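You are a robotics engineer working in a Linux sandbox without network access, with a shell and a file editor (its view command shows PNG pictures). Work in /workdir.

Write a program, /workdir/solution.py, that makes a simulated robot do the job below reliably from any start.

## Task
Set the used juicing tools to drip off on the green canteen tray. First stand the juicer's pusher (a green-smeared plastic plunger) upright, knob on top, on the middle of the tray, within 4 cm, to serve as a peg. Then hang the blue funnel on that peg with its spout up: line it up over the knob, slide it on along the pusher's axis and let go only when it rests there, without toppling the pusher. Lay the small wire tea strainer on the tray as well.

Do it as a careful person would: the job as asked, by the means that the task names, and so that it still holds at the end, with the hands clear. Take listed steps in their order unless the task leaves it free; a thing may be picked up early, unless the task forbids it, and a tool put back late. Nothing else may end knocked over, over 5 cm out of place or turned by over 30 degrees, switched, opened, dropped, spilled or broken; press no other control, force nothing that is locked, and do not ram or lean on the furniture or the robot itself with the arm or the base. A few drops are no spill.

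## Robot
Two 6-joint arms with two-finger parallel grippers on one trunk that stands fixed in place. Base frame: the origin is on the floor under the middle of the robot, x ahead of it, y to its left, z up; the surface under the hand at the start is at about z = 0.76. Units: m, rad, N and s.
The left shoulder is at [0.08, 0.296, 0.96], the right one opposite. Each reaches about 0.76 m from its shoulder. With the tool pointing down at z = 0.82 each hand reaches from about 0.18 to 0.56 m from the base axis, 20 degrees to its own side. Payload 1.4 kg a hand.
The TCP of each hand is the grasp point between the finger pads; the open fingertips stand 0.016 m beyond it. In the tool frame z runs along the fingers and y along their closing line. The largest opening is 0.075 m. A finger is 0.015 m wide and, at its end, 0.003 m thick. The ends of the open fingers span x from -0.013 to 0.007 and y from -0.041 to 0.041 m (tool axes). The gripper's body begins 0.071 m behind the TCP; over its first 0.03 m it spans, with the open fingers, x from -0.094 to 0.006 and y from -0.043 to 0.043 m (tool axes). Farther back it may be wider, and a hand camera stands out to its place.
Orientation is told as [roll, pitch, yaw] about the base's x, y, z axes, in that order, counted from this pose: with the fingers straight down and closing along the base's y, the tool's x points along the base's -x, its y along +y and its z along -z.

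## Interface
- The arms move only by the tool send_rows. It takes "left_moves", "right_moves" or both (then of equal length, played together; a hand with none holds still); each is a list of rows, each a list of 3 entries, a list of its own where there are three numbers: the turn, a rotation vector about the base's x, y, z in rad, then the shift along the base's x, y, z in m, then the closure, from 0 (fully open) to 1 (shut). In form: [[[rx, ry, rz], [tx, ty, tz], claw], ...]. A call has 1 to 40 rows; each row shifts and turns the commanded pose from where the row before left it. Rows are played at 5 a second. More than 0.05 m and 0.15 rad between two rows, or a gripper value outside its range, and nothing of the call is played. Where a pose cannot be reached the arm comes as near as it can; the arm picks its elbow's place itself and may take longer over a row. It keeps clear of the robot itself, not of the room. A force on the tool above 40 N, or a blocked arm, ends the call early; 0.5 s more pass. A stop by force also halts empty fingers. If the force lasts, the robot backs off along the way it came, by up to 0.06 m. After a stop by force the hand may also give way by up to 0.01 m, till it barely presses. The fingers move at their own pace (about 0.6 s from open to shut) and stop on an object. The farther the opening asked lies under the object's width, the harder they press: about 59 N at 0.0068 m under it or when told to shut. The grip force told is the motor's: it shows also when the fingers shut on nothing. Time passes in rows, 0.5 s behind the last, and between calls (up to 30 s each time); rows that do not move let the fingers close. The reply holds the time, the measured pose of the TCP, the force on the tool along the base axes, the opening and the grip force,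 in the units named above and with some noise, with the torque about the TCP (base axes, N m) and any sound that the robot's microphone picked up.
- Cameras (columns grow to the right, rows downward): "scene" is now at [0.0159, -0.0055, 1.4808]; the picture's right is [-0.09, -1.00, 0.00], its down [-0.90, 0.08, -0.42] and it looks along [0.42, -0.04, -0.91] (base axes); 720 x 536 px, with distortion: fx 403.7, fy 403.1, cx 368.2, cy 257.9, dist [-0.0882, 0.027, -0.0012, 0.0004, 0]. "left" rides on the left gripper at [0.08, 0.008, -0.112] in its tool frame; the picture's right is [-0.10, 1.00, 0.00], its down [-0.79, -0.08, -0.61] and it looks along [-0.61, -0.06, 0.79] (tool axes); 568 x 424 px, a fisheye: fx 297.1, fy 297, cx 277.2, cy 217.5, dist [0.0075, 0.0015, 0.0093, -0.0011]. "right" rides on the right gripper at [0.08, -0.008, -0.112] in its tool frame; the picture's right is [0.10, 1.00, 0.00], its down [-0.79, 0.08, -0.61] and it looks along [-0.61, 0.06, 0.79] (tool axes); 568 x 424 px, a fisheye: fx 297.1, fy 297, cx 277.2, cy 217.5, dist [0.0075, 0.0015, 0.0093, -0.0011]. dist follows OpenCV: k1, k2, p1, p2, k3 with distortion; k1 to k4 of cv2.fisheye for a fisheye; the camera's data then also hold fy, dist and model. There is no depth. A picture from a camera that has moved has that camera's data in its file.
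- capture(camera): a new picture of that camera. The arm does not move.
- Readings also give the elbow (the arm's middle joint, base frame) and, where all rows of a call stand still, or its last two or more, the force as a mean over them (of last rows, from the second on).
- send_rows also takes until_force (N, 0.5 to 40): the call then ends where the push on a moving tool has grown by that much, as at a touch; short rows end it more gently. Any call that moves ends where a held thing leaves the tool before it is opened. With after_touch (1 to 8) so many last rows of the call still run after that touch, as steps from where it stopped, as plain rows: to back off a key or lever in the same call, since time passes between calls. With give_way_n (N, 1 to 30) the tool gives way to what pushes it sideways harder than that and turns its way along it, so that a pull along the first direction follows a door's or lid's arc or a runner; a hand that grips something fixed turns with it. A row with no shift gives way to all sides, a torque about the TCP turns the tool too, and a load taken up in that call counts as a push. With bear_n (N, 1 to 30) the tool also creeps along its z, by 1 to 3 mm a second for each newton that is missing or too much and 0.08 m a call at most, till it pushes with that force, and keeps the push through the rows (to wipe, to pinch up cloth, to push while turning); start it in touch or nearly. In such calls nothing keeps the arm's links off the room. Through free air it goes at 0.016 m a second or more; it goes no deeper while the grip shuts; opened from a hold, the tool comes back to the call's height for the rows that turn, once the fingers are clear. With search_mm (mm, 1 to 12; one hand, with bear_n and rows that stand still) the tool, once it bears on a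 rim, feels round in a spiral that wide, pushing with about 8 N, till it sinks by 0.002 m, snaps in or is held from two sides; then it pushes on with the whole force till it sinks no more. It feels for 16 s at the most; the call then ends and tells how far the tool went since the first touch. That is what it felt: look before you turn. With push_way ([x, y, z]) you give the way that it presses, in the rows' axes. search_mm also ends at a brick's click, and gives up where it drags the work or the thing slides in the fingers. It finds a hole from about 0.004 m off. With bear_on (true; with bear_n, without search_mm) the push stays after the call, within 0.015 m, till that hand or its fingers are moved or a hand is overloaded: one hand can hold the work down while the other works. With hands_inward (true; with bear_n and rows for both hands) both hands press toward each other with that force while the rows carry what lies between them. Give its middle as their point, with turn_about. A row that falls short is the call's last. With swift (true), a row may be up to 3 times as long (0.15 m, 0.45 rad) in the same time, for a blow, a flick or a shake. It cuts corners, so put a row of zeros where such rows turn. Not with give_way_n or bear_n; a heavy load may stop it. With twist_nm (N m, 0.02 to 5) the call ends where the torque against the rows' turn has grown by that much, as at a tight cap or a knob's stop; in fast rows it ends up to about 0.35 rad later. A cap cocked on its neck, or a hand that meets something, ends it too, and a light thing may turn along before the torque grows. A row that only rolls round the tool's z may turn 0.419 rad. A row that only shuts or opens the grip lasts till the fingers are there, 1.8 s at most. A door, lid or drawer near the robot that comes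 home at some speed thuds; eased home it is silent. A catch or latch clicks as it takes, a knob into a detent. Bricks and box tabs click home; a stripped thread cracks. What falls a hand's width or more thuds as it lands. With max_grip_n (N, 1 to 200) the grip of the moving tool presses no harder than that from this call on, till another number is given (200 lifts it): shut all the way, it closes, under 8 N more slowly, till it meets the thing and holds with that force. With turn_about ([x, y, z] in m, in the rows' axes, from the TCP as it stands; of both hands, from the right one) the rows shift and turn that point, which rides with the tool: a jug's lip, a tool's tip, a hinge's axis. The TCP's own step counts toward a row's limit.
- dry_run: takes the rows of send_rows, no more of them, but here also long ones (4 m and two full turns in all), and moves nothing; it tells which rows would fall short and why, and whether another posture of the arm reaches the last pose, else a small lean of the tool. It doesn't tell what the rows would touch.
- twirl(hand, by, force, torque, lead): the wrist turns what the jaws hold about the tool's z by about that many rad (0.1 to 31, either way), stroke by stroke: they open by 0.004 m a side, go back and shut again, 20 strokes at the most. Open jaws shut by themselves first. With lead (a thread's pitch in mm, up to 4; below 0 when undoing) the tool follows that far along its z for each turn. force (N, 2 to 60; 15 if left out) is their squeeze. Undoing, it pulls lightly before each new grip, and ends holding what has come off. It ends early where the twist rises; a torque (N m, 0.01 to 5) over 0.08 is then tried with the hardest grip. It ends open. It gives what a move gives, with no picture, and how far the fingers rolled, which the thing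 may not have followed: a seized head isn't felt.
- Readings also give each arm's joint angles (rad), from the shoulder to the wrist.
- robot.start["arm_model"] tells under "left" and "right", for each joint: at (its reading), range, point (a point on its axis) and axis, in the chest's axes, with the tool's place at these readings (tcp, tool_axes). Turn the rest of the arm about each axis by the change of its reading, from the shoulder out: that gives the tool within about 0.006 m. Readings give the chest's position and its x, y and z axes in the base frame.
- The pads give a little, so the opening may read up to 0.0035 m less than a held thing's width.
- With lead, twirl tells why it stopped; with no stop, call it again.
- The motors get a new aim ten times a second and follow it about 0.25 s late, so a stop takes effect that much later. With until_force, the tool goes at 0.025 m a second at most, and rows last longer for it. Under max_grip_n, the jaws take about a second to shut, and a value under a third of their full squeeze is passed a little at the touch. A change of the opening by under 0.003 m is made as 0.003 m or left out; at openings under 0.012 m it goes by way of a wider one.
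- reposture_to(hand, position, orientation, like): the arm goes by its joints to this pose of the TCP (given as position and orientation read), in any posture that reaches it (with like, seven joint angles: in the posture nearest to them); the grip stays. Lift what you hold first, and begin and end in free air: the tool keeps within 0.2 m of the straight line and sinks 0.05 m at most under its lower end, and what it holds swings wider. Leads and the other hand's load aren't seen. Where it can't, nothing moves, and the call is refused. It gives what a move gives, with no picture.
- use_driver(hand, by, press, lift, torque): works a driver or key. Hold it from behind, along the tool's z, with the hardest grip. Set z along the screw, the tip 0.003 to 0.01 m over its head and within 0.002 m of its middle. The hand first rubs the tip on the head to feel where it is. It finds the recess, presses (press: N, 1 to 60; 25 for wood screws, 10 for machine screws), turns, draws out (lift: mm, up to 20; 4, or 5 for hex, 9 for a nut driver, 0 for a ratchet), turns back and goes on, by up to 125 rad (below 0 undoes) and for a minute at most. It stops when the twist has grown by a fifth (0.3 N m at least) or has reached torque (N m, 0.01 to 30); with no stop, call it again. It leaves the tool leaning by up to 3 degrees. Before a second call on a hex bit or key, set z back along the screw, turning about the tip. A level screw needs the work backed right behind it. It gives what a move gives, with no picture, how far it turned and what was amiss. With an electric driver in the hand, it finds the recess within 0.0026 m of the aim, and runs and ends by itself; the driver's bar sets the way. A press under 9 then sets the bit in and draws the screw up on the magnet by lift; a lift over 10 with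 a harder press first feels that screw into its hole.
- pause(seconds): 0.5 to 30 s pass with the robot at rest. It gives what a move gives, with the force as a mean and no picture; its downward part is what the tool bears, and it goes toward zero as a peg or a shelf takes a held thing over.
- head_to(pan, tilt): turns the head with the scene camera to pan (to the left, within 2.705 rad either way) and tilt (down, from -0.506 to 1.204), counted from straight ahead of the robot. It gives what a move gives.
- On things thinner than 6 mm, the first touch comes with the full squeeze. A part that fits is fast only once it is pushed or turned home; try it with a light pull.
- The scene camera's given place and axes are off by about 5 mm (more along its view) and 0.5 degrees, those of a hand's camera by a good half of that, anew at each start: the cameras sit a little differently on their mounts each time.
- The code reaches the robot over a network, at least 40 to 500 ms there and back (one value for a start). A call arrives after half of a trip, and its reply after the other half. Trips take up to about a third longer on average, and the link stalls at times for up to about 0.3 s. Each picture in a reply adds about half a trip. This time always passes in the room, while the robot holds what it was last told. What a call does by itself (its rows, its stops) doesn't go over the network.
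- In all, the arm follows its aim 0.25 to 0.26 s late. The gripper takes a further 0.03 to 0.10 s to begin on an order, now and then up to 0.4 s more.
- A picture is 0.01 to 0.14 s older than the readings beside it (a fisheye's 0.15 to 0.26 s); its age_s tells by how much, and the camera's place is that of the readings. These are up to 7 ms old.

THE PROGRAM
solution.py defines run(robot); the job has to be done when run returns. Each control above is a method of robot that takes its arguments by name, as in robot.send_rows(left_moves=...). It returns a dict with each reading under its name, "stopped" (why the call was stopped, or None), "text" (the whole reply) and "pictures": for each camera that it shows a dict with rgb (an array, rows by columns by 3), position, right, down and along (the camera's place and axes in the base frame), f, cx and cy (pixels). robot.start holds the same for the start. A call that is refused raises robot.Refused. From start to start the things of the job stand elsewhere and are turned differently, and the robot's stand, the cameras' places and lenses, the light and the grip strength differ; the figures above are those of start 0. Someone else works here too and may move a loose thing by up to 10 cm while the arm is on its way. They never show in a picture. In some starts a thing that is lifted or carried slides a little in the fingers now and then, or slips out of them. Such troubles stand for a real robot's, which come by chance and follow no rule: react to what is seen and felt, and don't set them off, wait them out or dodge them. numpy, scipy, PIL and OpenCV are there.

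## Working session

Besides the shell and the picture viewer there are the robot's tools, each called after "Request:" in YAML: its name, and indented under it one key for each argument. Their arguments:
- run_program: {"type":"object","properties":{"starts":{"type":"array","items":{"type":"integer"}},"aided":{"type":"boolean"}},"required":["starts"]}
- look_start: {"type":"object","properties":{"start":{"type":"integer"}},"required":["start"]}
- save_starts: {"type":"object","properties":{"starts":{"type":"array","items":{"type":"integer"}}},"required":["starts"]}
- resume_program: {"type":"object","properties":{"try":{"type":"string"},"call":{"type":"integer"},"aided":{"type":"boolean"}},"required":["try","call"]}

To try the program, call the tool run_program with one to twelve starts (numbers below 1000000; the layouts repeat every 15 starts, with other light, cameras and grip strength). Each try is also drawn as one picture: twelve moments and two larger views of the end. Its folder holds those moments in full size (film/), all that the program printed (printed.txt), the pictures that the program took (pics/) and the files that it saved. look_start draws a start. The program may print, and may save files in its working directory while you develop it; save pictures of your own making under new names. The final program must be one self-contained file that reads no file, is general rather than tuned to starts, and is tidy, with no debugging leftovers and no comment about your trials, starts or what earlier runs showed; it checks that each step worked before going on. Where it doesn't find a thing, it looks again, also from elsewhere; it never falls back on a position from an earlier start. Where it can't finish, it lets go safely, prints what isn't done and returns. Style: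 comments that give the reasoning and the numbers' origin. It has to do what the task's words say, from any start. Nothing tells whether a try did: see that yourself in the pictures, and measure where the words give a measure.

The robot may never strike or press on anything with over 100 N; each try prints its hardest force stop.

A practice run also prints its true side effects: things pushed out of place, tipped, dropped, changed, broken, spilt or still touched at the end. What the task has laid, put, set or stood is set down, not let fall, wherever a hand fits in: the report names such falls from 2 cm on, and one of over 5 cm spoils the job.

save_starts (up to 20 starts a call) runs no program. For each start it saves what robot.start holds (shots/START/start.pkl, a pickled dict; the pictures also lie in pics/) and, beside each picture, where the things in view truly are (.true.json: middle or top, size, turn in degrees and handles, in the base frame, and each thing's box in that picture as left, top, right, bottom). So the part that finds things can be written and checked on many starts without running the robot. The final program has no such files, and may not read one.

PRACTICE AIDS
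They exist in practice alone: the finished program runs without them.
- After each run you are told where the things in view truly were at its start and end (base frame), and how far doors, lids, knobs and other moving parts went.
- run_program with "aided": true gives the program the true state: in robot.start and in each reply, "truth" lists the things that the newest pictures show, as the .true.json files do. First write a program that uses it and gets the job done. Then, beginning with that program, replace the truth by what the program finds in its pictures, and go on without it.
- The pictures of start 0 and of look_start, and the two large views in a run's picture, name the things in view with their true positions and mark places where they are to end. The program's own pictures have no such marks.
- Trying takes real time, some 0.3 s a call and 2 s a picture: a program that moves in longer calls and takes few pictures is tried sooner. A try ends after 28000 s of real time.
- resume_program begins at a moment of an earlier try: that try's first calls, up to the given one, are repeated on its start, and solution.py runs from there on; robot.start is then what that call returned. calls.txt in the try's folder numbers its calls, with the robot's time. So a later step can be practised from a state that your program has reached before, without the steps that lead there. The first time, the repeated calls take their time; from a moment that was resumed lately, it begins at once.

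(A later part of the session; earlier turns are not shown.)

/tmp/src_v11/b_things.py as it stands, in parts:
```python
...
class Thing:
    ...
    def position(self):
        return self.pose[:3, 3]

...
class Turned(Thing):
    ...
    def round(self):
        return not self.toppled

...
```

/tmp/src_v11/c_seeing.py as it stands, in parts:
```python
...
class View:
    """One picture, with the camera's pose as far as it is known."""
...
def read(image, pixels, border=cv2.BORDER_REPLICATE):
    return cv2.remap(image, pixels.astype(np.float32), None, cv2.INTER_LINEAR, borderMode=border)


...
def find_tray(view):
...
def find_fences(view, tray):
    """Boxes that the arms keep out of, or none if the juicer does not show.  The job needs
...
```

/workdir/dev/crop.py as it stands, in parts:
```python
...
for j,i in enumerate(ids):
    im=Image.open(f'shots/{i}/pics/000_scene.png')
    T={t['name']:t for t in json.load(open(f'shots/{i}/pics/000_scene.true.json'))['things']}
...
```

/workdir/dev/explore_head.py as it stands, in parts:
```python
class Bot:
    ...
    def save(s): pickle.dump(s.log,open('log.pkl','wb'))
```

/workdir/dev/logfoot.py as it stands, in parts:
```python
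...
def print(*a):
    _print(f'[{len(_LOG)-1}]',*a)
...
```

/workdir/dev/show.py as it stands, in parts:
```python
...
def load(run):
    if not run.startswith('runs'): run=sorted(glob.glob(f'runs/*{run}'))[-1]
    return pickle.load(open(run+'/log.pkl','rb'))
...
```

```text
truly, at the end (base frame, m): juicer pusher middle [0.39, -0.19, 0.837], turned 5.0 degrees; serving tray top [0.39, -0.19, 0.764], turned -90.0 degrees; funnel middle [0.399, -0.192, 0.914], turned -9.0 degrees; tea strainer middle [0.366, -0.069, 0.788], turned 15.0 degrees; juicer lid middle [0.462, 0.317, 0.947], turned -90.0 degrees; yellow power lead middle [0.395, 0.58, 1.003]; left juicer latch middle [0.439, 0.401, 0.89], turned to 0.0 degrees (shut 0.0, open 28.0); right juicer latch middle [0.439, 0.233, 0.89], turned to 0.0 degrees (shut 0.0, open 28.0); juicer strainer middle [0.49, 0.311, 0.889], turned -90.0 degrees; pulp box middle [0.357, 0.317, 0.805], turned -90.0 degrees; pulp lump middle [0.355, 0.321, 0.791], turned 98.0 degrees; pulp lump middle [0.358, 0.301, 0.795], turned 160.0 degrees; pulp lump middle [0.358, 0.329, 0.78], turned -88.0 degrees; juicer middle [0.484, 0.317, 0.835], turned -90.0 degrees; canteen tray middle [0.39, -0.19, 0.771], turned -90.0 degrees; film roll middle [0.356, -0.562, 1.152], turned to -0.0 degrees (shut 0.0, open 360.0)
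truly, parts that move: left juicer latch turns from 0 (shut) to 28 (open) degrees: 0 at the start, 0 to 0 on the way, 0 at the end; sealer drawer slides from 0 (shut) to 125 (open) mm: 0 at the start, 0 to 0 on the way, 0 at the end; right juicer latch turns from 0 (shut) to 28 (open) degrees: 0 at the start, 0 to 0 on the way, 0 at the end; film roll turns from 0 (shut) to 360 (open) degrees: -0 at the start, -0 to -0 on the way, -0 at the end; sealer plate slides from 0 (shut) to 26 (open) mm: -0 at the start, -0 to -0 on the way, -0 at the end; golden syrup bottle flip lid turns from 0 (shut) to 150 (open) degrees: -0 at the start, -0 to -0 on the way, -0 at the end; tool drawer slides from 0 (shut) to 340 (open) mm: 0 at the start, 0 to 0 on the way, 0 at the end
Could not hang the funnel on the pusher yet: the funnel is not where it was
Done: all three tools are on the tray.

start 129: the program ran to its end; ended at 263 s after 197 calls; force stops 0; side effects: none; picture: runs/035_start129/film.png
truly, at the start (base frame, m): juicer pusher middle [0.561, 0.099, 0.833], turned -76.0 degrees; serving tray top [0.39, -0.19, 0.764], turned -90.0 degrees; funnel middle [0.387, 0.123, 0.822], turned -107.0 degrees; tea strainer middle [0.26, 0.167, 0.784], turned 90.0 degrees; canteen tray middle [0.39, -0.19, 0.771], turned -90.0 degrees; yellow power lead middle [0.395, 0.58, 1.003]; left juicer latch middle [0.439, 0.401, 0.89], turned to 0.0 degrees (shut 0.0, open 28.0); cup sealer middle [0.352, -0.557, 0.97], turned -90.0 degrees; juicer lid middle [0.462, 0.317, 0.947], turned -90.0 degrees; sealer drawer middle [0.316, -0.562, 0.822], slid to 0.0 (shut 0.0, open 0.125); pulp lump middle [0.355, 0.321, 0.792], turned 99.0 degrees; pulp box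 middle [0.356, 0.317, 0.805], turned -90.0 degrees; pulp lump middle [0.358, 0.329, 0.78], turned -89.0 degrees; pulp lump middle [0.358, 0.301, 0.795], turned 160.0 degrees; juicer strainer middle [0.49, 0.311, 0.889], turned -90.0 degrees; plastic cup middle [0.491, 0.454, 0.823], turned 110.0 degrees
truly, at the end (base frame, m): juicer pusher middle [0.393, -0.192, 0.837], turned -146.0 degrees; serving tray top [0.39, -0.19, 0.764], turned -90.0 degrees; funnel middle [0.39, -0.202, 0.914], turned -102.0 degrees; tea strainer middle [0.354, -0.062, 0.788], turned -150.0 degrees; juicer lid middle [0.462, 0.317, 0.947], turned -90.0 degrees; left juicer latch middle [0.439, 0.401, 0.89], turned to 0.0 degrees (shut 0.0, open 28.0); yellow power lead middle [0.395, 0.58, 1.003]; right juicer latch middle [0.439, 0.233, 0.89], turned to 0.0 degrees (shut 0.0, open 28.0); pulp box middle [0.356, 0.317, 0.805], turned -90.0 degrees; pulp lump middle [0.355, 0.321, 0.792], turned 99.0 degrees; pulp lump middle [0.358, 0.301, 0.795], turned 160.0 degrees; juicer strainer middle [0.49, 0.311, 0.889], turned -90.0 degrees; pulp lump middle [0.358, 0.329, 0.78], turned -89.0 degrees; juicer middle [0.484, 0.317, 0.835], turned -90.0 degrees; canteen tray middle [0.39, -0.19, 0.771], turned -90.0 degrees; film roll middle [0.356, -0.562, 1.152], turned to -0.0 degrees (shut 0.0, open 360.0)
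truly, parts that move: left juicer latch turns from 0 (shut) to 28 (open) degrees: 0 at the start, 0 to 0 on the way, 0 at the end; sealer drawer slides from 0 (shut) to 125 (open) mm: 0 at the start, 0 to 0 on the way, 0 at the end; right juicer latch turns from 0 (shut) to 28 (open) degrees: 0 at the start, 0 to 0 on the way, 0 at the end; film roll turns from 0 (shut) to 360 (open) degrees: -0 at the start, -0 to -0 on the way, -0 at the end; sealer plate slides from 0 (shut) to 26 (open) mm: -0 at the start, -0 to -0 on the way, -0 at the end; golden syrup bottle flip lid turns from 0 (shut) to 150 (open) degrees: -0 at the start, -0 to -0 on the way, -0 at the end; tool drawer slides from 0 (shut) to 340 (open) mm: 0 at the start, 0 to 0 on the way, 0 at the end
Could not hang the funnel on the pusher yet: the funnel lies differently
Done: all three tools are on the tray.

start 130: the program ran to its end; ended at 251 s after 187 calls; force stops 0; side effects: none; picture: runs/035_start130/film.png
truly, at the start (base frame, m): juicer pusher middle [0.676, 0.242, 0.833], turned -171.0 degrees; serving tray top [0.414, -0.087, 0.764], turned 91.0 degrees; funnel middle [0.42, 0.22, 0.822], turned -90.0 degrees; tea strainer middle [0.289, 0.249, 0.784], turned -91.0 degrees; canteen tray middle [0.414, -0.087, 0.771], turned 91.0 degrees; pulp lump middle [0.405, 0.421, 0.792], turned 99.0 degrees; pulp box middle [0.406, 0.417, 0.805], turned -90.0 degrees; right juicer latch middle [0.489, 0.333, 0.89], turned to 0.0 degrees (shut 0.0, open 28.0); pulp lump middle [0.408, 0.429, 0.78], turned -89.0 degrees; juicer lid middle [0.512, 0.417, 0.947], turned -90.0 degrees; sealer drawer middle [0.366, -0.462, 0.822], slid to 0.0 (shut 0.0, open 0.125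); cup sealer middle [0.402, -0.457, 0.97], turned -90.0 degrees; juicer middle [0.534, 0.417, 0.835], turned -90.0 degrees; juicer strainer middle [0.54, 0.411, 0.889], turned -90.0 degrees; tool drawer middle [0.438, 0.25, 0.647], slid to 0.0 (shut 0.0, open 0.34); plastic cup middle [0.541, 0.554, 0.823], turned 110.0 degrees
truly, at the end (base frame, m): juicer pusher middle [0.418, -0.095, 0.837], turned 180.0 degrees; serving tray top [0.414, -0.087, 0.764], turned 91.0 degrees; funnel middle [0.408, -0.092, 0.913], turned 163.0 degrees; tea strainer middle [0.374, 0.042, 0.788], turned -149.0 degrees; film roll middle [0.406, -0.462, 1.152], turned to -0.0 degrees (shut 0.0, open 360.0); sealer plate middle [0.391, -0.462, 0.944], slid to -0.0 (shut 0.0, open 0.026); cup sealer middle [0.402, -0.457, 0.97], turned -90.0 degrees; juicer lid middle [0.512, 0.417, 0.947], turned -90.0 degrees; right juicer latch middle [0.489, 0.333, 0.89], turned to 0.0 degrees (shut 0.0, open 28.0); pulp lump middle [0.408, 0.401, 0.795], turned 160.0 degrees; sealer power switch middle [0.336, -0.547, 1.006], turned to -10.0 degrees (shut -10.0, open 10.0); pulp lump middle [0.405, 0.421, 0.792], turned 99.0 degrees; pulp box middle [0.406, 0.417, 0.805], turned -90.0 degrees; left juicer latch middle [0.489, 0.501, 0.89], turned to 0.0 degrees (shut 0.0, open 28.0); pulp lump middle [0.409, 0.4, 0.779], turned -39.0 degrees; pulp lump middle [0.408, 0.429, 0.78], turned -89.0 degrees
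truly, parts that move: right juicer latch turns from 0 (shut) to 28 (open) degrees: 0 at the start, 0 to 0 on the way, 0 at the end; sealer drawer slides from 0 (shut) to 125 (open) mm: 0 at the start, 0 to 0 on the way, 0 at the end; tool drawer slides from 0 (shut) to 340 (open) mm: 0 at the start, 0 to 0 on the way, 0 at the end; film roll turns from 0 (shut) to 360 (open) degrees: -0 at the start, -0 to -0 on the way, -0 at the end; left juicer latch turns from 0 (shut) to 28 (open) degrees: 0 at the start, 0 to 0 on the way, 0 at the end; sealer power switch turns from -10 (shut) to 10 (open) degrees: -10 at the start, -10 to -10 on the way, -10 at the end; sealer plate slides from 0 (shut) to 26 (open) mm: -0 at the start, -0 to -0 on the way, -0 at the end; golden syrup bottle flip lid turns from 0 (shut) to 150 (open) degrees: -0 at the start, -0 to -0 on the way, -0 at the end
Done: all three tools are on the tray.

start 131: the program ran to its end; ended at 234 s after 179 calls; force stops 0; side effects: none; picture: runs/035_start131/film.png
truly, at the start (base frame, m): juicer pusher middle [0.651, 0.155, 0.833], turned 98.0 degrees; serving tray top [0.44, -0.14, 0.764], turned -90.0 degrees; funnel middle [0.463, 0.191, 0.822], turned 12.0 degrees; tea strainer middle [0.3, 0.21, 0.784], turned -90.0 degrees; pulp lump middle [0.405, 0.371, 0.792], turned 99.0 degrees; pulp box middle [0.406, 0.367, 0.805], turned -90.0 degrees; right juicer latch middle [0.489, 0.283, 0.89], turned to 0.0 degrees (shut 0.0, open 28.0); pulp lump middle [0.408, 0.379, 0.78], turned -89.0 degrees; canteen tray middle [0.44, -0.14, 0.771], turned -90.0 degrees; sealer drawer middle [0.366, -0.512, 0.822], slid to 0.0 (shut 0.0, open 0.125); cup sealer middle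 [0.402, -0.507, 0.97], turned -90.0 degrees; juicer lid middle [0.512, 0.367, 0.947], turned -90.0 degrees; juicer middle [0.534, 0.367, 0.835], turned -90.0 degrees; juicer strainer middle [0.54, 0.361, 0.889], turned -90.0 degrees; tool drawer middle [0.438, 0.2, 0.647], slid to 0.0 (shut 0.0, open 0.34); plastic cup middle [0.541, 0.504, 0.823], turned 110.0 degrees
truly, at the end (base frame, m): juicer pusher middle [0.439, -0.141, 0.837], turned 48.0 degrees; serving tray top [0.44, -0.14, 0.764], turned -90.0 degrees; funnel middle [0.443, -0.15, 0.915], turned -66.0 degrees; tea strainer middle [0.404, -0.01, 0.788], turned -150.0 degrees; juicer lid middle [0.512, 0.367, 0.947], turned -90.0 degrees; right juicer latch middle [0.489, 0.283, 0.89], turned to 0.0 degrees (shut 0.0, open 28.0); pulp lump middle [0.408, 0.351, 0.795], turned 160.0 degrees; pulp lump middle [0.405, 0.371, 0.792], turned 99.0 degrees; pulp box middle [0.406, 0.367, 0.805], turned -90.0 degrees; left juicer latch middle [0.489, 0.451, 0.89], turned to 0.0 degrees (shut 0.0, open 28.0); film roll middle [0.406, -0.512, 1.152], turned to -0.0 degrees (shut 0.0, open 360.0); sealer plate middle [0.391, -0.512, 0.944], slid to -0.0 (shut 0.0, open 0.026); cup sealer middle [0.402, -0.507, 0.97], turned -90.0 degrees; pulp lump middle [0.408, 0.379, 0.78], turned -89.0 degrees; juicer strainer middle [0.54, 0.361, 0.889], turned -90.0 degrees; pulp lump middle [0.437, 0.383, 0.782], turned 10.0 degrees
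truly, parts that move: right juicer latch turns from 0 (shut) to 28 (open) degrees: 0 at the start, 0 to 0 on the way, 0 at the end; sealer drawer slides from 0 (shut) to 125 (open) mm: 0 at the start, 0 to 0 on the way, 0 at the end; tool drawer slides from 0 (shut) to 340 (open) mm: 0 at the start, 0 to 0 on the way, 0 at the end; left juicer latch turns from 0 (shut) to 28 (open) degrees: 0 at the start, 0 to 0 on the way, 0 at the end; sealer power switch turns from -10 (shut) to 10 (open) degrees: -10 at the start, -10 to -10 on the way, -10 at the end; film roll turns from 0 (shut) to 360 (open) degrees: -0 at the start, -0 to -0 on the way, -0 at the end; sealer plate slides from 0 (shut) to 26 (open) mm: -0 at the start, -0 to -0 on the way, -0 at the end; golden syrup bottle flip lid turns from 0 (shut) to 150 (open) degrees: -0 at the start, -0 to -0 on the way, -0 at the end
Done: all three tools are on the tray.

start 132: the program ran to its end; ended at 342 s after 220 calls; force stops 0; side effects: none; picture: runs/035_start132/film.png
truly, at the start (base frame, m): juicer pusher middle [0.612, 0.13, 0.833], turned -139.0 degrees; serving tray top [0.49, -0.19, 0.764], turned -90.0 degrees; funnel middle [0.47, 0.12, 0.822], turned -90.0 degrees; tea strainer middle [0.351, 0.199, 0.784], turned -87.0 degrees; pulp lump middle [0.455, 0.321, 0.792], turned 99.0 degrees; pulp lump middle [0.458, 0.301, 0.795], turned 160.0 degrees; pulp box middle [0.456, 0.317, 0.805], turned -90.0 degrees; pulp lump middle [0.459, 0.3, 0.779], turned -39.0 degrees; pulp lump middle [0.458, 0.329, 0.78], turned -89.0 degrees; canteen tray middle [0.49, -0.19, 0.771], turned -90.0 degrees; pulp lump middle [0.487, 0.329, 0.797], turned -149.0 degrees; pulp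 lump middle [0.488, 0.299, 0.789], turned -108.0 degrees; pulp lump middle [0.487, 0.333, 0.782], turned 10.0 degrees; right juicer latch middle [0.539, 0.233, 0.89], turned to 0.0 degrees (shut 0.0, open 28.0); left juicer latch middle [0.539, 0.401, 0.89], turned to 0.0 degrees (shut 0.0, open 28.0); juicer lid middle [0.562, 0.317, 0.947], turned -90.0 degrees
truly, at the end (base frame, m): juicer pusher middle [0.492, -0.197, 0.837], turned 151.0 degrees; serving tray top [0.49, -0.19, 0.764], turned -90.0 degrees; funnel middle [0.49, -0.207, 0.914], turned -100.0 degrees; tea strainer middle [0.465, -0.068, 0.788], turned 15.0 degrees; juicer lid middle [0.562, 0.317, 0.947], turned -90.0 degrees; yellow power lead middle [0.495, 0.58, 1.003]; left juicer latch middle [0.539, 0.401, 0.89], turned to 0.0 degrees (shut 0.0, open 28.0); pulp lump middle [0.455, 0.321, 0.792], turned 99.0 degrees; pulp lump middle [0.458, 0.301, 0.795], turned 160.0 degrees; pulp box middle [0.456, 0.317, 0.805], turned -90.0 degrees; pulp lump middle [0.458, 0.329, 0.78], turned -89.0 degrees; pulp lump middle [0.487, 0.329, 0.797], turned -149.0 degrees; right juicer latch middle [0.539, 0.233, 0.89], turned to 0.0 degrees (shut 0.0, open 28.0); pulp lump middle [0.487, 0.333, 0.782], turned 10.0 degrees; juicer strainer middle [0.59, 0.311, 0.889], turned -90.0 degrees; film roll middle [0.456, -0.562, 1.152], turned to -0.0 degrees (shut 0.0, open 360.0)
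truly, parts that move: right juicer latch turns from 0 (shut) to 28 (open) degrees: 0 at the start, 0 to 0 on the way, 0 at the end; left juicer latch turns from 0 (shut) to 28 (open) degrees: 0 at the start, 0 to 0 on the way, 0 at the end; sealer drawer slides from 0 (shut) to 125 (open) mm: 0 at the start, 0 to 0 on the way, 0 at the end; sealer power switch turns from -10 (shut) to 10 (open) degrees: -10 at the start, -10 to -10 on the way, -10 at the end; film roll turns from 0 (shut) to 360 (open) degrees: -0 at the start, -0 to -0 on the way, -0 at the end; sealer plate slides from 0 (shut) to 26 (open) mm: -0 at the start, -0 to -0 on the way, -0 at the end; golden syrup bottle flip lid turns from 0 (shut) to 150 (open) degrees: -0 at the start, -0 to -0 on the way, -0 at the end; tool drawer slides from 0 (shut) to 340 (open) mm: 0 at the start, 0 to 0 on the way, 0 at the end
Done: all three tools are on the tray.

start 133: the program ran to its end; ended at 259 s after 196 calls; force stops 0; side effects: none; picture: runs/035_start133/film.png
truly, at the start (base frame, m): juicer pusher middle [0.619, 0.134, 0.833], turned -117.0 degrees; serving tray top [0.44, -0.14, 0.764], turned -90.0 degrees; funnel middle [0.459, 0.184, 0.822], turned -112.0 degrees; tea strainer middle [0.3, 0.21, 0.784], turned -90.0 degrees; pulp lump middle [0.405, 0.371, 0.792], turned 99.0 degrees; pulp box middle [0.406, 0.367, 0.805], turned -90.0 degrees; right juicer latch middle [0.489, 0.283, 0.89], turned to 0.0 degrees (shut 0.0, open 28.0); pulp lump middle [0.408, 0.379, 0.78], turned -89.0 degrees; canteen tray middle [0.44, -0.14, 0.771], turned -90.0 degrees; sealer drawer middle [0.366, -0.512, 0.822], slid to 0.0 (shut 0.0, open 0.125); cup sealer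 middle [0.402, -0.507, 0.97], turned -90.0 degrees; juicer lid middle [0.512, 0.367, 0.947], turned -90.0 degrees; juicer middle [0.534, 0.367, 0.835], turned -90.0 degrees; juicer strainer middle [0.54, 0.361, 0.889], turned -90.0 degrees; tool drawer middle [0.438, 0.2, 0.647], slid to 0.0 (shut 0.0, open 0.34); film roll middle [0.406, -0.512, 1.152], turned to -0.0 degrees (shut 0.0, open 360.0)
truly, at the end (base frame, m): juicer pusher middle [0.438, -0.144, 0.837], turned -157.0 degrees; serving tray top [0.44, -0.14, 0.764], turned -90.0 degrees; funnel middle [0.428, -0.14, 0.913], turned 158.0 degrees; tea strainer middle [0.407, -0.017, 0.788], turned -150.0 degrees; juicer lid middle [0.512, 0.367, 0.947], turned -90.0 degrees; right juicer latch middle [0.489, 0.283, 0.89], turned to 0.0 degrees (shut 0.0, open 28.0); pulp lump middle [0.408, 0.351, 0.795], turned 160.0 degrees; pulp lump middle [0.405, 0.371, 0.792], turned 99.0 degrees; pulp box middle [0.406, 0.367, 0.805], turned -90.0 degrees; left juicer latch middle [0.489, 0.451, 0.89], turned to 0.0 degrees (shut 0.0, open 28.0); film roll middle [0.406, -0.512, 1.152], turned to -0.0 degrees (shut 0.0, open 360.0); pulp lump middle [0.408, 0.379, 0.78], turned -89.0 degrees; sealer plate middle [0.391, -0.512, 0.944], slid to -0.0 (shut 0.0, open 0.026); cup sealer middle [0.402, -0.507, 0.97], turned -90.0 degrees; pulp lump middle [0.436, 0.352, 0.778], turned 62.0 degrees; pulp lump middle [0.437, 0.383, 0.782], turned 10.0 degrees
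truly, parts that move: right juicer latch turns from 0 (shut) to 28 (open) degrees: 0 at the start, 0 to 0 on the way, 0 at the end; sealer drawer slides from 0 (shut) to 125 (open) mm: 0 at the start, 0 to 0 on the way, 0 at the end; tool drawer slides from 0 (shut) to 340 (open) mm: 0 at the start, 0 to 0 on the way, 0 at the end; film roll turns from 0 (shut) to 360 (open) degrees: -0 at the start, -0 to -0 on the way, -0 at the end; left juicer latch turns from 0 (shut) to 28 (open) degrees: 0 at the start, 0 to 0 on the way, 0 at the end; sealer power switch turns from -10 (shut) to 10 (open) degrees: -10 at the start, -10 to -10 on the way, -10 at the end; sealer plate slides from 0 (shut) to 26 (open) mm: -0 at the start, -0 to -0 on the way, -0 at the end; golden syrup bottle flip lid turns from 0 (shut) to 150 (open) degrees: -0 at the start, -0 to -0 on the way, -0 at the end
Done: all three tools are on the tray.

start 134: the program ran to its end; ended at 285 s after 195 calls; force stops 0; side effects: none; picture: runs/035_start134/film.png
truly, at the start (base frame, m): juicer pusher middle [0.648, 0.19, 0.833], turned 89.0 degrees; serving tray top [0.39, -0.14, 0.764], turned -90.0 degrees; funnel middle [0.407, 0.171, 0.822], turned 19.0 degrees; tea strainer middle [0.229, 0.336, 0.784], turned 93.0 degrees; canteen tray middle [0.39, -0.14, 0.771], turned -90.0 degrees; pulp lump middle [0.355, 0.371, 0.792], turned 99.0 degrees; pulp box middle [0.356, 0.367, 0.805], turned -90.0 degrees; cup sealer middle [0.352, -0.507, 0.97], turned -90.0 degrees; left juicer latch middle [0.439, 0.451, 0.89], turned to 0.0 degrees (shut 0.0, open 28.0); pulp lump middle [0.358, 0.351, 0.795], turned 160.0 degrees; sealer drawer middle [0.316, -0.512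, 0.822], slid to 0.0 (shut 0.0, open 0.125); yellow power lead middle [0.395, 0.63, 1.003]; plastic cup middle [0.491, 0.504, 0.823], turned 110.0 degrees; juicer lid middle [0.462, 0.367, 0.947], turned -90.0 degrees; juicer middle [0.484, 0.367, 0.835], turned -90.0 degrees; juicer strainer middle [0.49, 0.361, 0.889], turned -90.0 degrees
truly, at the end (base frame, m): juicer pusher middle [0.393, -0.146, 0.837], turned 49.0 degrees; serving tray top [0.39, -0.14, 0.764], turned -90.0 degrees; funnel middle [0.4, -0.152, 0.914], turned -39.0 degrees; tea strainer middle [0.293, 0.398, 0.784], turned 86.0 degrees; juicer lid middle [0.462, 0.367, 0.947], turned -90.0 degrees; pulp lump middle [0.358, 0.351, 0.795], turned 160.0 degrees; right juicer latch middle [0.439, 0.283, 0.89], turned to 0.0 degrees (shut 0.0, open 28.0); pulp lump middle [0.355, 0.371, 0.792], turned 99.0 degrees; pulp box middle [0.356, 0.367, 0.805], turned -90.0 degrees; pulp lump middle [0.359, 0.35, 0.779], turned -39.0 degrees; pulp lump middle [0.358, 0.379, 0.78], turned -89.0 degrees; left juicer latch middle [0.439, 0.451, 0.89], turned to 0.0 degrees (shut 0.0, open 28.0); pulp lump middle [0.387, 0.383, 0.782], turned 10.0 degrees; juicer strainer middle [0.49, 0.361, 0.889], turned -90.0 degrees; film roll middle [0.356, -0.512, 1.152], turned to -0.0 degrees (shut 0.0, open 360.0); sealer plate middle [0.341, -0.512, 0.944], slid to -0.0 (shut 0.0, open 0.026)
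truly, parts that move: left juicer latch turns from 0 (shut) to 28 (open) degrees: 0 at the start, 0 to 0 on the way, 0 at the end; sealer drawer slides from 0 (shut) to 125 (open) mm: 0 at the start, 0 to 0 on the way, 0 at the end; right juicer latch turns from 0 (shut) to 28 (open) degrees: 0 at the start, 0 to 0 on the way, 0 at the end; film roll turns from 0 (shut) to 360 (open) degrees: -0 at the start, -0 to -0 on the way, -0 at the end; sealer plate slides from 0 (shut) to 26 (open) mm: -0 at the start, -0 to -0 on the way, -0 at the end; sealer power switch turns from -10 (shut) to 10 (open) degrees: -10 at the start, -10 to -10 on the way, -10 at the end; tool drawer slides from 0 (shut) to 340 (open) mm: 0 at the start, 0 to 0 on the way, 0 at the end; golden syrup bottle flip lid turns from 0 (shut) to 150 (open) degrees: -0 at the start, -0 to -0 on the way, -0 at the end
Could not lay the strainer on the tray yet: the strainer is not where it was
Could not lay the strainer on the tray yet: neither hand can move the strainer
Could not lay the strainer on the tray yet: neither hand can move the strainer
Could not lay the strainer on the tray yet: neither hand can move the strainer
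Could not lay the strainer on the tray yet: neither hand can move the strainer
Could not lay the strainer on the tray yet: neither hand can move the strainer
Could not lay the strainer on the tray yet: neither hand can move the strainer
Could not lay the strainer on the tray yet: neither hand can move the strainer
Not done: lay the strainer on the tray

start 135: the program ran to its end; ended at 323 s after 195 calls; force stops 0; side effects: none; picture: runs/035_start135/film.png
truly, at the start (base frame, m): juicer pusher middle [0.542, 0.148, 0.833], turned -156.0 degrees; serving tray top [0.39, -0.14, 0.764], turned -90.0 degrees; funnel middle [0.37, 0.17, 0.822], turned -90.0 degrees; tea strainer middle [0.243, 0.203, 0.784], turned 95.0 degrees; right juicer latch middle [0.439, 0.283, 0.89], turned to 0.0 degrees (shut 0.0, open 28.0); juicer strainer middle [0.49, 0.361, 0.889], turned -90.0 degrees; juicer lid middle [0.462, 0.367, 0.947], turned -90.0 degrees; juicer middle [0.484, 0.367, 0.835], turned -90.0 degrees; juicer cord middle [0.632, 0.269, 0.775]; canteen tray middle [0.39, -0.14, 0.771], turned -90.0 degrees; pulp lump middle [0.358, 0.351, 0.795], turned 160.0 degrees; pulp box middle [0.356, 0.367, 0.805], turned -90.0 degrees; cup sealer middle [0.352, -0.507, 0.97], turned -90.0 degrees; sealer drawer middle [0.316, -0.512, 0.822], slid to 0.0 (shut 0.0, open 0.125); plastic cup middle [0.643, 0.367, 0.823], turned 90.0 degrees; plastic cup middle [0.635, 0.014, 0.884], turned 75.0 degrees
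truly, at the end (base frame, m): juicer pusher middle [0.392, -0.147, 0.837], turned 143.0 degrees; serving tray top [0.39, -0.14, 0.764], turned -90.0 degrees; funnel middle [0.382, -0.15, 0.914], turned -161.0 degrees; tea strainer middle [0.353, -0.01, 0.788], turned -150.0 degrees; juicer lid middle [0.462, 0.367, 0.947], turned -90.0 degrees; right juicer latch middle [0.439, 0.283, 0.89], turned to 0.0 degrees (shut 0.0, open 28.0); left juicer latch middle [0.439, 0.451, 0.89], turned to 0.0 degrees (shut 0.0, open 28.0); pulp lump middle [0.358, 0.351, 0.795], turned 160.0 degrees; pulp box middle [0.356, 0.367, 0.805], turned -90.0 degrees; pulp lump middle [0.355, 0.371, 0.792], turned 99.0 degrees; film roll middle [0.356, -0.512, 1.152], turned to -0.0 degrees (shut 0.0, open 360.0); cup sealer middle [0.352, -0.507, 0.97], turned -90.0 degrees; sealer plate middle [0.341, -0.512, 0.944], slid to -0.0 (shut 0.0, open 0.026); juicer strainer middle [0.49, 0.361, 0.889], turned -90.0 degrees; pulp lump middle [0.358, 0.379, 0.78], turned -89.0 degrees; yellow power lead middle [0.395, 0.63, 1.003]
truly, parts that move: right juicer latch turns from 0 (shut) to 28 (open) degrees: 0 at the start, 0 to 0 on the way, 0 at the end; sealer drawer slides from 0 (shut) to 125 (open) mm: 0 at the start, 0 to 0 on the way, 0 at the end; golden syrup bottle flip lid turns from 0 (shut) to 150 (open) degrees: -0 at the start, -0 to -0 on the way, -0 at the end; left juicer latch turns from 0 (shut) to 28 (open) degrees: 0 at the start, 0 to 0 on the way, 0 at the end; film roll turns from 0 (shut) to 360 (open) degrees: -0 at the start, -0 to -0 on the way, -0 at the end; sealer plate slides from 0 (shut) to 26 (open) mm: -0 at the start, -0 to -0 on the way, -0 at the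 end; sealer power switch turns from -10 (shut) to 10 (open) degrees: -10 at the start, -10 to -10 on the way, -10 at the end; tool drawer slides from 0 (shut) to 340 (open) mm: 0 at the start, 0 to 0 on the way, 0 at the end
Done: all three tools are on the tray.

start 136: the program ran to its end; ended at 295 s after 205 calls; force stops 0; side effects: none; picture: runs/035_start136/film.png
truly, at the start (base frame, m): juicer pusher middle [0.694, 0.216, 0.833], turned 151.0 degrees; serving tray top [0.44, -0.09, 0.764], turned -90.0 degrees; funnel middle [0.413, 0.222, 0.822], turned -90.0 degrees; tea strainer middle [0.299, 0.314, 0.784], turned -84.0 degrees; pulp lump middle [0.408, 0.401, 0.795], turned 160.0 degrees; pulp lump middle [0.409, 0.4, 0.779], turned -39.0 degrees; pulp lump middle [0.405, 0.421, 0.792], turned 99.0 degrees; pulp box middle [0.406, 0.417, 0.805], turned -90.0 degrees; right juicer latch middle [0.489, 0.333, 0.89], turned to 0.0 degrees (shut 0.0, open 28.0); canteen tray middle [0.44, -0.09, 0.771], turned -90.0 degrees; pulp lump middle [0.408, 0.429, 0.78], turned -89.0 degrees; pulp lump middle [0.437, 0.429, 0.797], turned -149.0 degrees; pulp lump middle [0.437, 0.433, 0.782], turned 10.0 degrees; juicer lid middle [0.512, 0.417, 0.947], turned -90.0 degrees; sealer drawer middle [0.366, -0.462, 0.822], slid to 0.0 (shut 0.0, open 0.125); cup sealer middle [0.402, -0.457, 0.97], turned -90.0 degrees
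truly, at the end (base frame, m): juicer pusher middle [0.441, -0.093, 0.837], turned 130.0 degrees; serving tray top [0.44, -0.09, 0.764], turned -90.0 degrees; funnel middle [0.431, -0.096, 0.914], turned -161.0 degrees; tea strainer middle [0.404, 0.039, 0.788], turned -150.0 degrees; film roll middle [0.406, -0.462, 1.152], turned to -0.0 degrees (shut 0.0, open 360.0); sealer plate middle [0.391, -0.462, 0.944], slid to -0.0 (shut 0.0, open 0.026); cup sealer middle [0.402, -0.457, 0.97], turned -90.0 degrees; juicer lid middle [0.512, 0.417, 0.947], turned -90.0 degrees; right juicer latch middle [0.489, 0.333, 0.89], turned to 0.0 degrees (shut 0.0, open 28.0); pulp lump middle [0.408, 0.401, 0.795], turned 160.0 degrees; pulp lump middle [0.405, 0.421, 0.792], turned 99.0 degrees; pulp box middle [0.406, 0.417, 0.805], turned -90.0 degrees; sealer power switch middle [0.336, -0.547, 1.006], turned to -10.0 degrees (shut -10.0, open 10.0); pulp lump middle [0.409, 0.4, 0.779], turned -39.0 degrees; left juicer latch middle [0.489, 0.501, 0.89], turned to 0.0 degrees (shut 0.0, open 28.0); pulp lump middle [0.408, 0.429, 0.78], turned -89.0 degrees
truly, parts that move: right juicer latch turns from 0 (shut) to 28 (open) degrees: 0 at the start, 0 to 0 on the way, 0 at the end; sealer drawer slides from 0 (shut) to 125 (open) mm: 0 at the start, 0 to 0 on the way, 0 at the end; left juicer latch turns from 0 (shut) to 28 (open) degrees: 0 at the start, 0 to 0 on the way, 0 at the end; film roll turns from 0 (shut) to 360 (open) degrees: -0 at the start, -0 to -0 on the way, -0 at the end; sealer power switch turns from -10 (shut) to 10 (open) degrees: -10 at the start, -10 to -10 on the way, -10 at the end; sealer plate slides from 0 (shut) to 26 (open) mm: -0 at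 the start, -0 to -0 on the way, -0 at the end; tool drawer slides from 0 (shut) to 340 (open) mm: 0 at the start, 0 to 0 on the way, 0 at the end; golden syrup bottle flip lid turns from 0 (shut) to 150 (open) degrees: -0 at the start, -0 to -0 on the way, -0 at the end
Could not stand the pusher on the middle of the tray yet: the left arm was stopped: stopped in row 7 (left hand): the held thing left the tool; the commanded pose is now the measured one
Done: all three tools are on the tray.
```

```bash
cd /workdir && ls runs/035_start134/pics | tail -8 && python3 - <<'EOF'
import glob
from PIL import Image
fs=sorted(glob.glob('runs/035_start134/pics/*.png'))
pick=[[f for f in fs if f.endswith(c+'.png')][-1] for c in ('left','scene')]
print(pick)
a=[Image.open(f).convert('RGB') for f in pick]
a=[i.resize((int(i.width*1.4),int(i.height*1.4))) for i in a]
W=sum(i.width for i in a); H=max(i.height for i in a)
o=Image.new('RGB',(W,H)); x=0
for i in a: o.paste(i,(x,0)); x+=i.width
o.save('dev/m.png')
EOF
python3 - <<'EOF'
import json,glob
f=sorted(glob.glob('/workdir/shots/*/pics/*scene.true.json'))[0]
print(f)
d=json.load(open(f))
for t in (d if isinstance(d,list) else d.get('things',d)):
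    if any(k in t['name'] for k in ('pulp box','juicer','tray','strainer')): print({k:v for k,v in t.items() if k!='box'})
EOF
```

```text
210_right.json
210_right.png
214_scene.json
214_scene.png
215_left.json
215_left.png
216_right.json
216_right.png
['runs/035_start134/pics/215_left.png', 'runs/035_start134/pics/214_scene.png']
/workdir/shots/0/pics/000_scene.true.json
{'name': 'juicer pusher', 'centre': [0.542, 0.148, 0.833], 'size': [0.07, 0.07, 0.146], 'yaw': -156.0, 'tilt': 0, 'foot_top_z': [0.76, 0.906]}
{'name': 'serving tray', 'top': [0.39, -0.14, 0.764], 'size': [0.37, 0.26], 'yaw': -90.0}
{'name': 'tea strainer', 'centre': [0.243, 0.203, 0.784], 'size': [0.184, 0.065, 0.047], 'yaw': 95.0, 'tilt': 0, 'foot_top_z': [0.76, 0.807], 'handles': [[0.247, 0.163, 0.774]]}
{'name': 'right juicer latch', 'centre': [0.439, 0.283, 0.89], 'handles': [[0.439, 0.283, 0.932]], 'moves': 'turns', 'axis': [1.0, 0.0, 0.0], 'pivot': [0.439, 0.284, 0.819], 'now': 0.0, 'shut_open': [0.0, 28.0]}
{'name': 'juicer strainer', 'centre': [0.49, 0.361, 0.889], 'size': [0.114, 0.111, 0.038], 'yaw': -90.0, 'tilt': 0, 'foot_top_z': [0.87, 0.908]}
{'name': 'juicer lid', 'centre': [0.462, 0.367, 0.947], 'size': [0.162, 0.254, 0.09], 'yaw': -90.0, 'tilt': 0, 'foot_top_z': [0.902, 0.992]}
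{'name': 'juicer', 'centre': [0.484, 0.367, 0.835], 'size': [0.155, 0.3, 0.15], 'yaw': -90.0, 'tilt': 0, 'foot_top_z': [0.76, 0.91]}
{'name': 'juicer cord', 'centre': [0.632, 0.269, 0.775], 'corners': [[0.743, 0.24, 0.816], [0.512, 0.296, 0.768], [0.512, 0.296, 0.768], [0.743, 0.24, 0.816]], 'top_z': 0.818}
{'name': 'canteen tray', 'centre': [0.39, -0.14, 0.771], 'size': [0.43, 0.32, 0.022], 'yaw': -90.0, 'tilt': 0, 'foot_top_z': [0.76, 0.782]}
{'name': 'pulp box', 'centre': [0.356, 0.367, 0.805], 'size': [0.068, 0.099, 0.072], 'yaw': -90.0, 'tilt': 0, 'foot_top_z': [0.769, 0.841], 'handles': [[0.317, 0.367, 0.807]]}
```

View /workdir/dev/m.png

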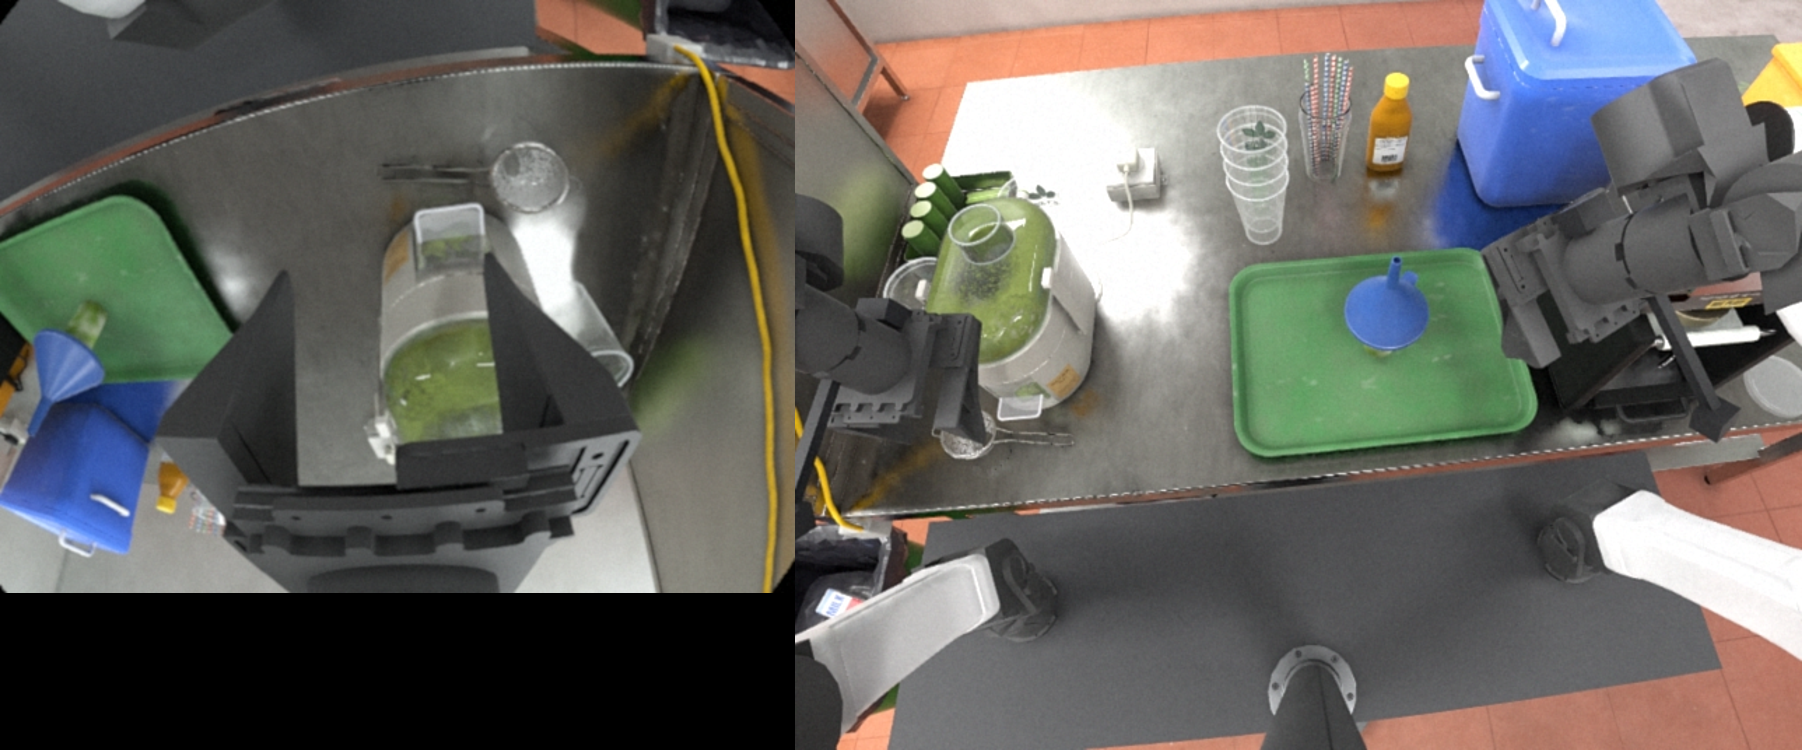

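```bash
cd /workdir && cat dev/rig.py && ls dev && ls shots | wc -l
```

```text
"""offline rig: rebuilds views of recorded fits"""
import pickle,sys,glob,time
exec(open('dev/show.py').read().split("if __name__=='__main__':\n    D=load")[0])
for f in sorted(glob.glob('src/[d-z]_*.py')): exec(open(f).read())
def dbg(*a): pass
def record(*a): pass
class Fake:
    def __init__(s,D):
        s.D=D; s.start=dict(D['log'][0][2]); s.start['pictures']={k:pic(D,0,k)[1] for k in s.start['pictures']}; s.calls={}
    def at(s,f):
        s.calls={pic(s.D,v['call'])[0]:v['call'] for v in f['views']}
    def capture(s,camera):
        return dict(pictures={camera:pic(s.D,s.calls[camera])[1]})
KIND={'pusher':Pusher,'funnel':Funnel,'strainer':Strainer,'tray':Tray}
def opening(D,call,side):
    while side+'_grip_width' not in D['log'][call][2]: call-=1
    return D['log'][call][2][side+'_grip_width']
def views_of(D,f):
    """views with recorded poses and masks, and the things"""
    job=Job(Fake(D)); job.robot.at(f); job.things.update({KIND[n]:KIND[n](p) for n,p in f['things'].items()}); out={}
    for h in job.hands:
        pose,h.reading,h.aim=f['hands'][h.side]; h.error=inv(h.reading)@pose; h.opening=opening(D,f['call'],h.side)
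    for v in f['views']:
        k,p=pic(D,v['call']); V=View(p); V.pose=v['pose']; V.call=v['call']
        out[k]=job.scene.prepare(V,next((h for h in job.hands if h.side==k),None))
    return job,out
build.py
c.png
cast.py
cast2.py
cover.py
crop.py
e1.py
e2.py
ed.py
edge.py
explore_head.py
fit1.py
fit2.py
fit3.py
fit4.py
fit5.py
fz.py
hist.py
l.png
lag.py
late.py
lib.py
logfoot.py
low.py
m.png
m0.png
m1.png
m2.png
m2.py
m3.png
mont.py
reach.py
rej.py
replay.py
res122.py
res91.py
rig.py
rp1.py
show.py
slip.py
summ.py
support.py
t1.py
t10.py
t12.py
t13.py
t14.py
t15.py
t16.py
t17.py
t18.py
t19.py
t2.py
t20.py
t21.py
t22.py
t23.py
t24.py
t25.py
t26.py
t27.py
t27s.py
t3.py
t4.py
t5.py
t6.py
t7.py
t8.py
t9.py
trk.py
vis.py
z1.py
z2.py
z3.py
115
```

```bash
cd /workdir && cat > dev/fence.py <<'EOF'
import json,re
exec(open('dev/rig.py').read())
from PIL import Image
def load_pic(f):
    j=json.load(open(f.replace('.png','.json'))); j['rgb']=np.array(Image.open(f).convert('RGB')); return j
def truth(n):
    d=json.load(open(f'shots/{n%15}/pics/000_scene.true.json')); d=d if isinstance(d,list) else d['things']
    return {t['name']:t for t in d}
if __name__=='__main__':
  out=[]
  for r in sorted(glob.glob('runs/028_*')+glob.glob('runs/035_*')+glob.glob('runs/02[0-5]_*')):
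    n=int(r.split('start')[1]); fs=sorted(glob.glob(r+'/pics/*_scene.png'))
    try:
        T=truth(n); f=[f for f in fs if not f.endswith('000_scene.png')][1]; V=View(load_pic(f))
    except Exception as e: print(r,e); continue
    tray=find_tray(V)
    if not tray: print(r,'no tray'); continue
    b=find_fences(V,tray)
    if not b or 'juicer' not in T: print(r,'none'); continue
    jx,jy=T['juicer']['centre'][:2]; tx,ty=T['canteen tray']['centre'][:2]
    e=np.array([b[0][0][0]+0.02-(jx-0.15),b[0][0][1]+0.02-(jy-0.081),tray.position[0]-tx,tray.position[1]-ty])*1000
    out.append(e); print(r,f[-13:],e.round(1),round(jx-tx,3),round(jy-ty,3))
  out=np.array(out); print(out.mean(0),out.std(0),(out[:,:2]-out[:,2:]).mean(0),(out[:,:2]-out[:,2:]).std(0))
EOF
ls shots | sort -n | head -20 | tr '\n' ' '; python3 dev/fence.py 2>&1 | tail -40
```

```text
0 1 2 3 4 5 6 7 8 9 10 11 12 13 14 1000 1001 1002 1003 1004 runs/020_start89 014_scene.png [ 7.9  0.7  0.2 -8.2] 0.094 0.507
runs/020_start90 037_scene.png [63.5 13.4  5.8 -5. ] 0.094 0.507
runs/020_start91 029_scene.png [  0.9  12.7 -10.   -1.7] 0.094 0.507
runs/020_start92 none
runs/020_start93 none
runs/020_start94 048_scene.png [ 1.1 -1.1 -6.8 -9.8] 0.094 0.507
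runs/020_start95 031_scene.png [46.5 15.1  0.8  0.2] 0.094 0.507
runs/020_start96 030_scene.png [26.8 16.4 16.4 -1.5] 0.094 0.507
runs/020_start97 none
runs/020_start98 none
runs/021_start91 033_scene.png [  2.9  13.  -10.1  -1.8] 0.094 0.507
runs/022_start91 list index out of range
runs/023_start91 list index out of range
runs/024_start91 176_scene.png [-8.1 11.7 -9.6 -0.3] 0.094 0.507
runs/025_start91 267_scene.png [ -7.9  11.7  63.6 -37.5] 0.094 0.507
runs/028_start113 none
runs/028_start114 no tray
runs/028_start115 034_scene.png [11.  11.4  1.1 -5.9] 0.12 0.504
runs/028_start116 034_scene.png [34.9 13.8  4.1  1.6] 0.094 0.507
runs/028_start117 none
runs/028_start118 033_scene.png [ 0.1  6.7 -8.3 -5.8] 0.094 0.507
runs/028_start119 014_scene.png [ 5.7 16.5  9.3  7.9] 0.094 0.507
runs/028_start120 036_scene.png [38.3  8.2 -0.6  2.4] 0.094 0.507
runs/028_start121 041_scene.png [22.  14.3  9.2  2.2] 0.094 0.507
runs/028_start122 none
runs/028_start123 none
runs/028_start124 030_scene.png [20.3  5.   3.9 -6. ] 0.094 0.507
runs/035_start125 035_scene.png [ 3.8  9.1 -2.2  1.6] 0.094 0.507
runs/035_start126 no tray
runs/035_start127 none
runs/035_start128 none
runs/035_start129 none
runs/035_start130 034_scene.png [25.2 23.5  2.1  1.2] 0.12 0.504
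runs/035_start131 037_scene.png [37.7 14.2  1.4 -0. ] 0.094 0.507
runs/035_start132 none
runs/035_start133 038_scene.png [14.1  5.7  1.6 -5.6] 0.094 0.507
runs/035_start134 014_scene.png [10.4  6.4  9.6 -1.8] 0.094 0.507
runs/035_start135 040_scene.png [61.5 10.2  3.8 -1.6] 0.094 0.507
runs/035_start136 051_scene.png [ 6.6 13.2  1.9  4.6] 0.094 0.507
[18.63155281 10.74898538  3.78932273 -3.16760967] [19.57460895  5.28764939 14.07101208  8.24069009] [14.84223008 13.91659505] [24.62941296  8.2863449 ]
```

```bash
cd /workdir && ls runs/035_start125/pics | head -24 | tr '\n' ' '; echo; ls runs/035_start134/pics | head -24 | tr '\n' ' '; ls runs/035_start125/pics | wc -l; ls runs/035_start134/pics | wc -l; head -12 runs/035_start125/calls.txt; ls runs/*/log.pkl | wc -l; df -h /workdir | tail -1
```

```text
000_left.json 000_left.png 000_right.json 000_right.png 000_scene.json 000_scene.png 002_left.json 002_left.png 005_right.json 005_right.png 007_scene.json 007_scene.png 008_left.json 008_left.png 009_right.json 009_right.png 013_left.json 013_left.png 015_left.json 015_left.png 018_left.json 018_left.png 025_left.json 025_left.png 
000_left.json 000_left.png 000_right.json 000_right.png 000_scene.json 000_scene.png 002_left.json 002_left.png 005_right.json 005_right.png 007_scene.json 007_scene.png 008_left.json 008_left.png 009_right.json 009_right.png 014_scene.json 014_scene.png 015_left.json 015_left.png 016_right.json 016_right.png 020_left.json 020_left.png 150
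150
1 3.6 s send_rows
2 3.7 s capture
3 7.7 s send_rows
4 7.9 s capture
5 9.4 s head_to
6 9.5 s capture
7 9.8 s capture
8 10.0 s capture
9 33.3 s send_rows
10 34.7 s send_rows
11 34.8 s capture
12 37.2 s send_rows
102
/dev/vda        252G   11G   71G  13% /
```

```bash
cd /workdir && sed -i "s/not f.endswith('000_scene.png')\]\[1\]/not f.endswith('000_scene.png')][0]/; s/glob.glob('runs\/02\[0-5\]_\*')/glob.glob('runs\/020_*')+glob.glob('runs\/01[89]_*')/" dev/fence.py && python3 - <<'EOF'
import re
s=open('/workdir/dev/fence.py').read()
s=s.replace("if not b or 'juicer' not in T: print(r,'none'); continue","if not b: print(r,'none'); continue")
s=s.replace("jx,jy=T['juicer']['centre'][:2];","jx,jy=juicer(T);")
s=s.replace("if __name__","""def juicer(T):
    for k,dx in (('juicer',0),('pulp box',0.128),('juicer lid',0.022)):
        if k in T: return T[k]['centre'][0]+dx,T[k]['centre'][1]
if __name__""")
open('/workdir/dev/fence.py','w').write(s)
EOF
python3 dev/fence.py 2>&1 | tail -62
```

```text
runs/020_start87 007_scene.png [ 5.8 10.1  6.2  1.1] 0.094 0.507
runs/020_start88 007_scene.png [10.8  4.7  4.6 -5.2] 0.094 0.507
runs/020_start89 007_scene.png [ 9.3  2.4  0.3 -7.7] 0.094 0.507
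runs/020_start90 007_scene.png [15.2 11.9  7.  -1.4] 0.094 0.507
runs/020_start91 007_scene.png [-8.3 12.1 -9.5 -0.5] 0.094 0.507
runs/020_start92 007_scene.png [ 7.2 18.3  5.5 10.9] 0.094 0.507
runs/020_start93 007_scene.png [-3.1 -2.4 -9.1 -6.2] 0.094 0.507
runs/020_start94 007_scene.png [ 1.1 -1.1 -6.8 -9.8] 0.094 0.507
runs/020_start95 007_scene.png [ 5.4 13.7  2.9  1.3] 0.094 0.507
runs/020_start96 007_scene.png [26.8 15.1 17.5 -0.3] 0.094 0.507
runs/020_start97 007_scene.png [17.9  8.9 13.2  3.4] 0.094 0.507
runs/020_start98 007_scene.png [11.9  0.3  5.8 -7.4] 0.094 0.507
runs/028_start113 007_scene.png [ 0.8 13.5 -1.6  9.9] 0.094 0.507
runs/028_start114 007_scene.png [11.  17.4 10.7  8.3] 0.094 0.507
runs/028_start115 007_scene.png [ 9.3 10.   2.2 -4.4] 0.12 0.504
runs/028_start116 007_scene.png [ 1.3 11.   5.6  1.1] 0.094 0.507
runs/028_start117 007_scene.png [  5.5  -6.2  -1.  -14.4] 0.094 0.507
runs/028_start118 007_scene.png [-9.3  4.3 -7.5 -5.2] 0.094 0.507
runs/028_start119 007_scene.png [ 4.6 17.3  9.9  7.4] 0.094 0.507
runs/028_start120 008_scene.png [ 0.2  6.4 -1.7  2.1] 0.094 0.507
runs/028_start121 007_scene.png [15.1 13.6 10.3  2.7] 0.094 0.507
runs/028_start122 007_scene.png [ 9.4 10.4 10.   1.5] 0.094 0.507
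runs/028_start123 007_scene.png [19.8 15.  11.8  1.6] 0.094 0.507
runs/028_start124 007_scene.png [10.1  3.3  4.4 -5.7] 0.094 0.507
runs/035_start125 007_scene.png [-1.2  7.4 -2.6  1.2] 0.094 0.507
runs/035_start126 007_scene.png [ -2.6  -2.5  -5.6 -10.1] 0.094 0.507
runs/035_start127 007_scene.png [-1.5  9.8 -2.7  4.4] 0.094 0.507
runs/035_start128 007_scene.png [-0.2  9.3 -7.4  4.2] 0.094 0.507
runs/035_start129 007_scene.png [-1.5  8.6 -5.2  3.7] 0.094 0.507
runs/035_start130 007_scene.png [12.1 21.4  4.5  2.2] 0.12 0.504
runs/035_start131 007_scene.png [ 3.6 11.8  2.7  0.1] 0.094 0.507
runs/035_start132 007_scene.png [-2.9 13.6 -2.2  7.5] 0.094 0.507
runs/035_start133 007_scene.png [ 2.6  3.9  2.3 -5.2] 0.094 0.507
runs/035_start134 007_scene.png [11.9  8.2 10.3 -1.3] 0.094 0.507
runs/035_start135 008_scene.png [ 4.5  8.4  5.2 -1.4] 0.094 0.507
runs/035_start136 007_scene.png [ 6.4 13.2  1.9  4.7] 0.094 0.507
[ 5.80723759  8.97322201  2.55370975 -0.19514515] [7.72369131 6.27050114 6.71048824 5.79300203] [3.25352784 9.16836716] [3.69796905 3.38495949]
```

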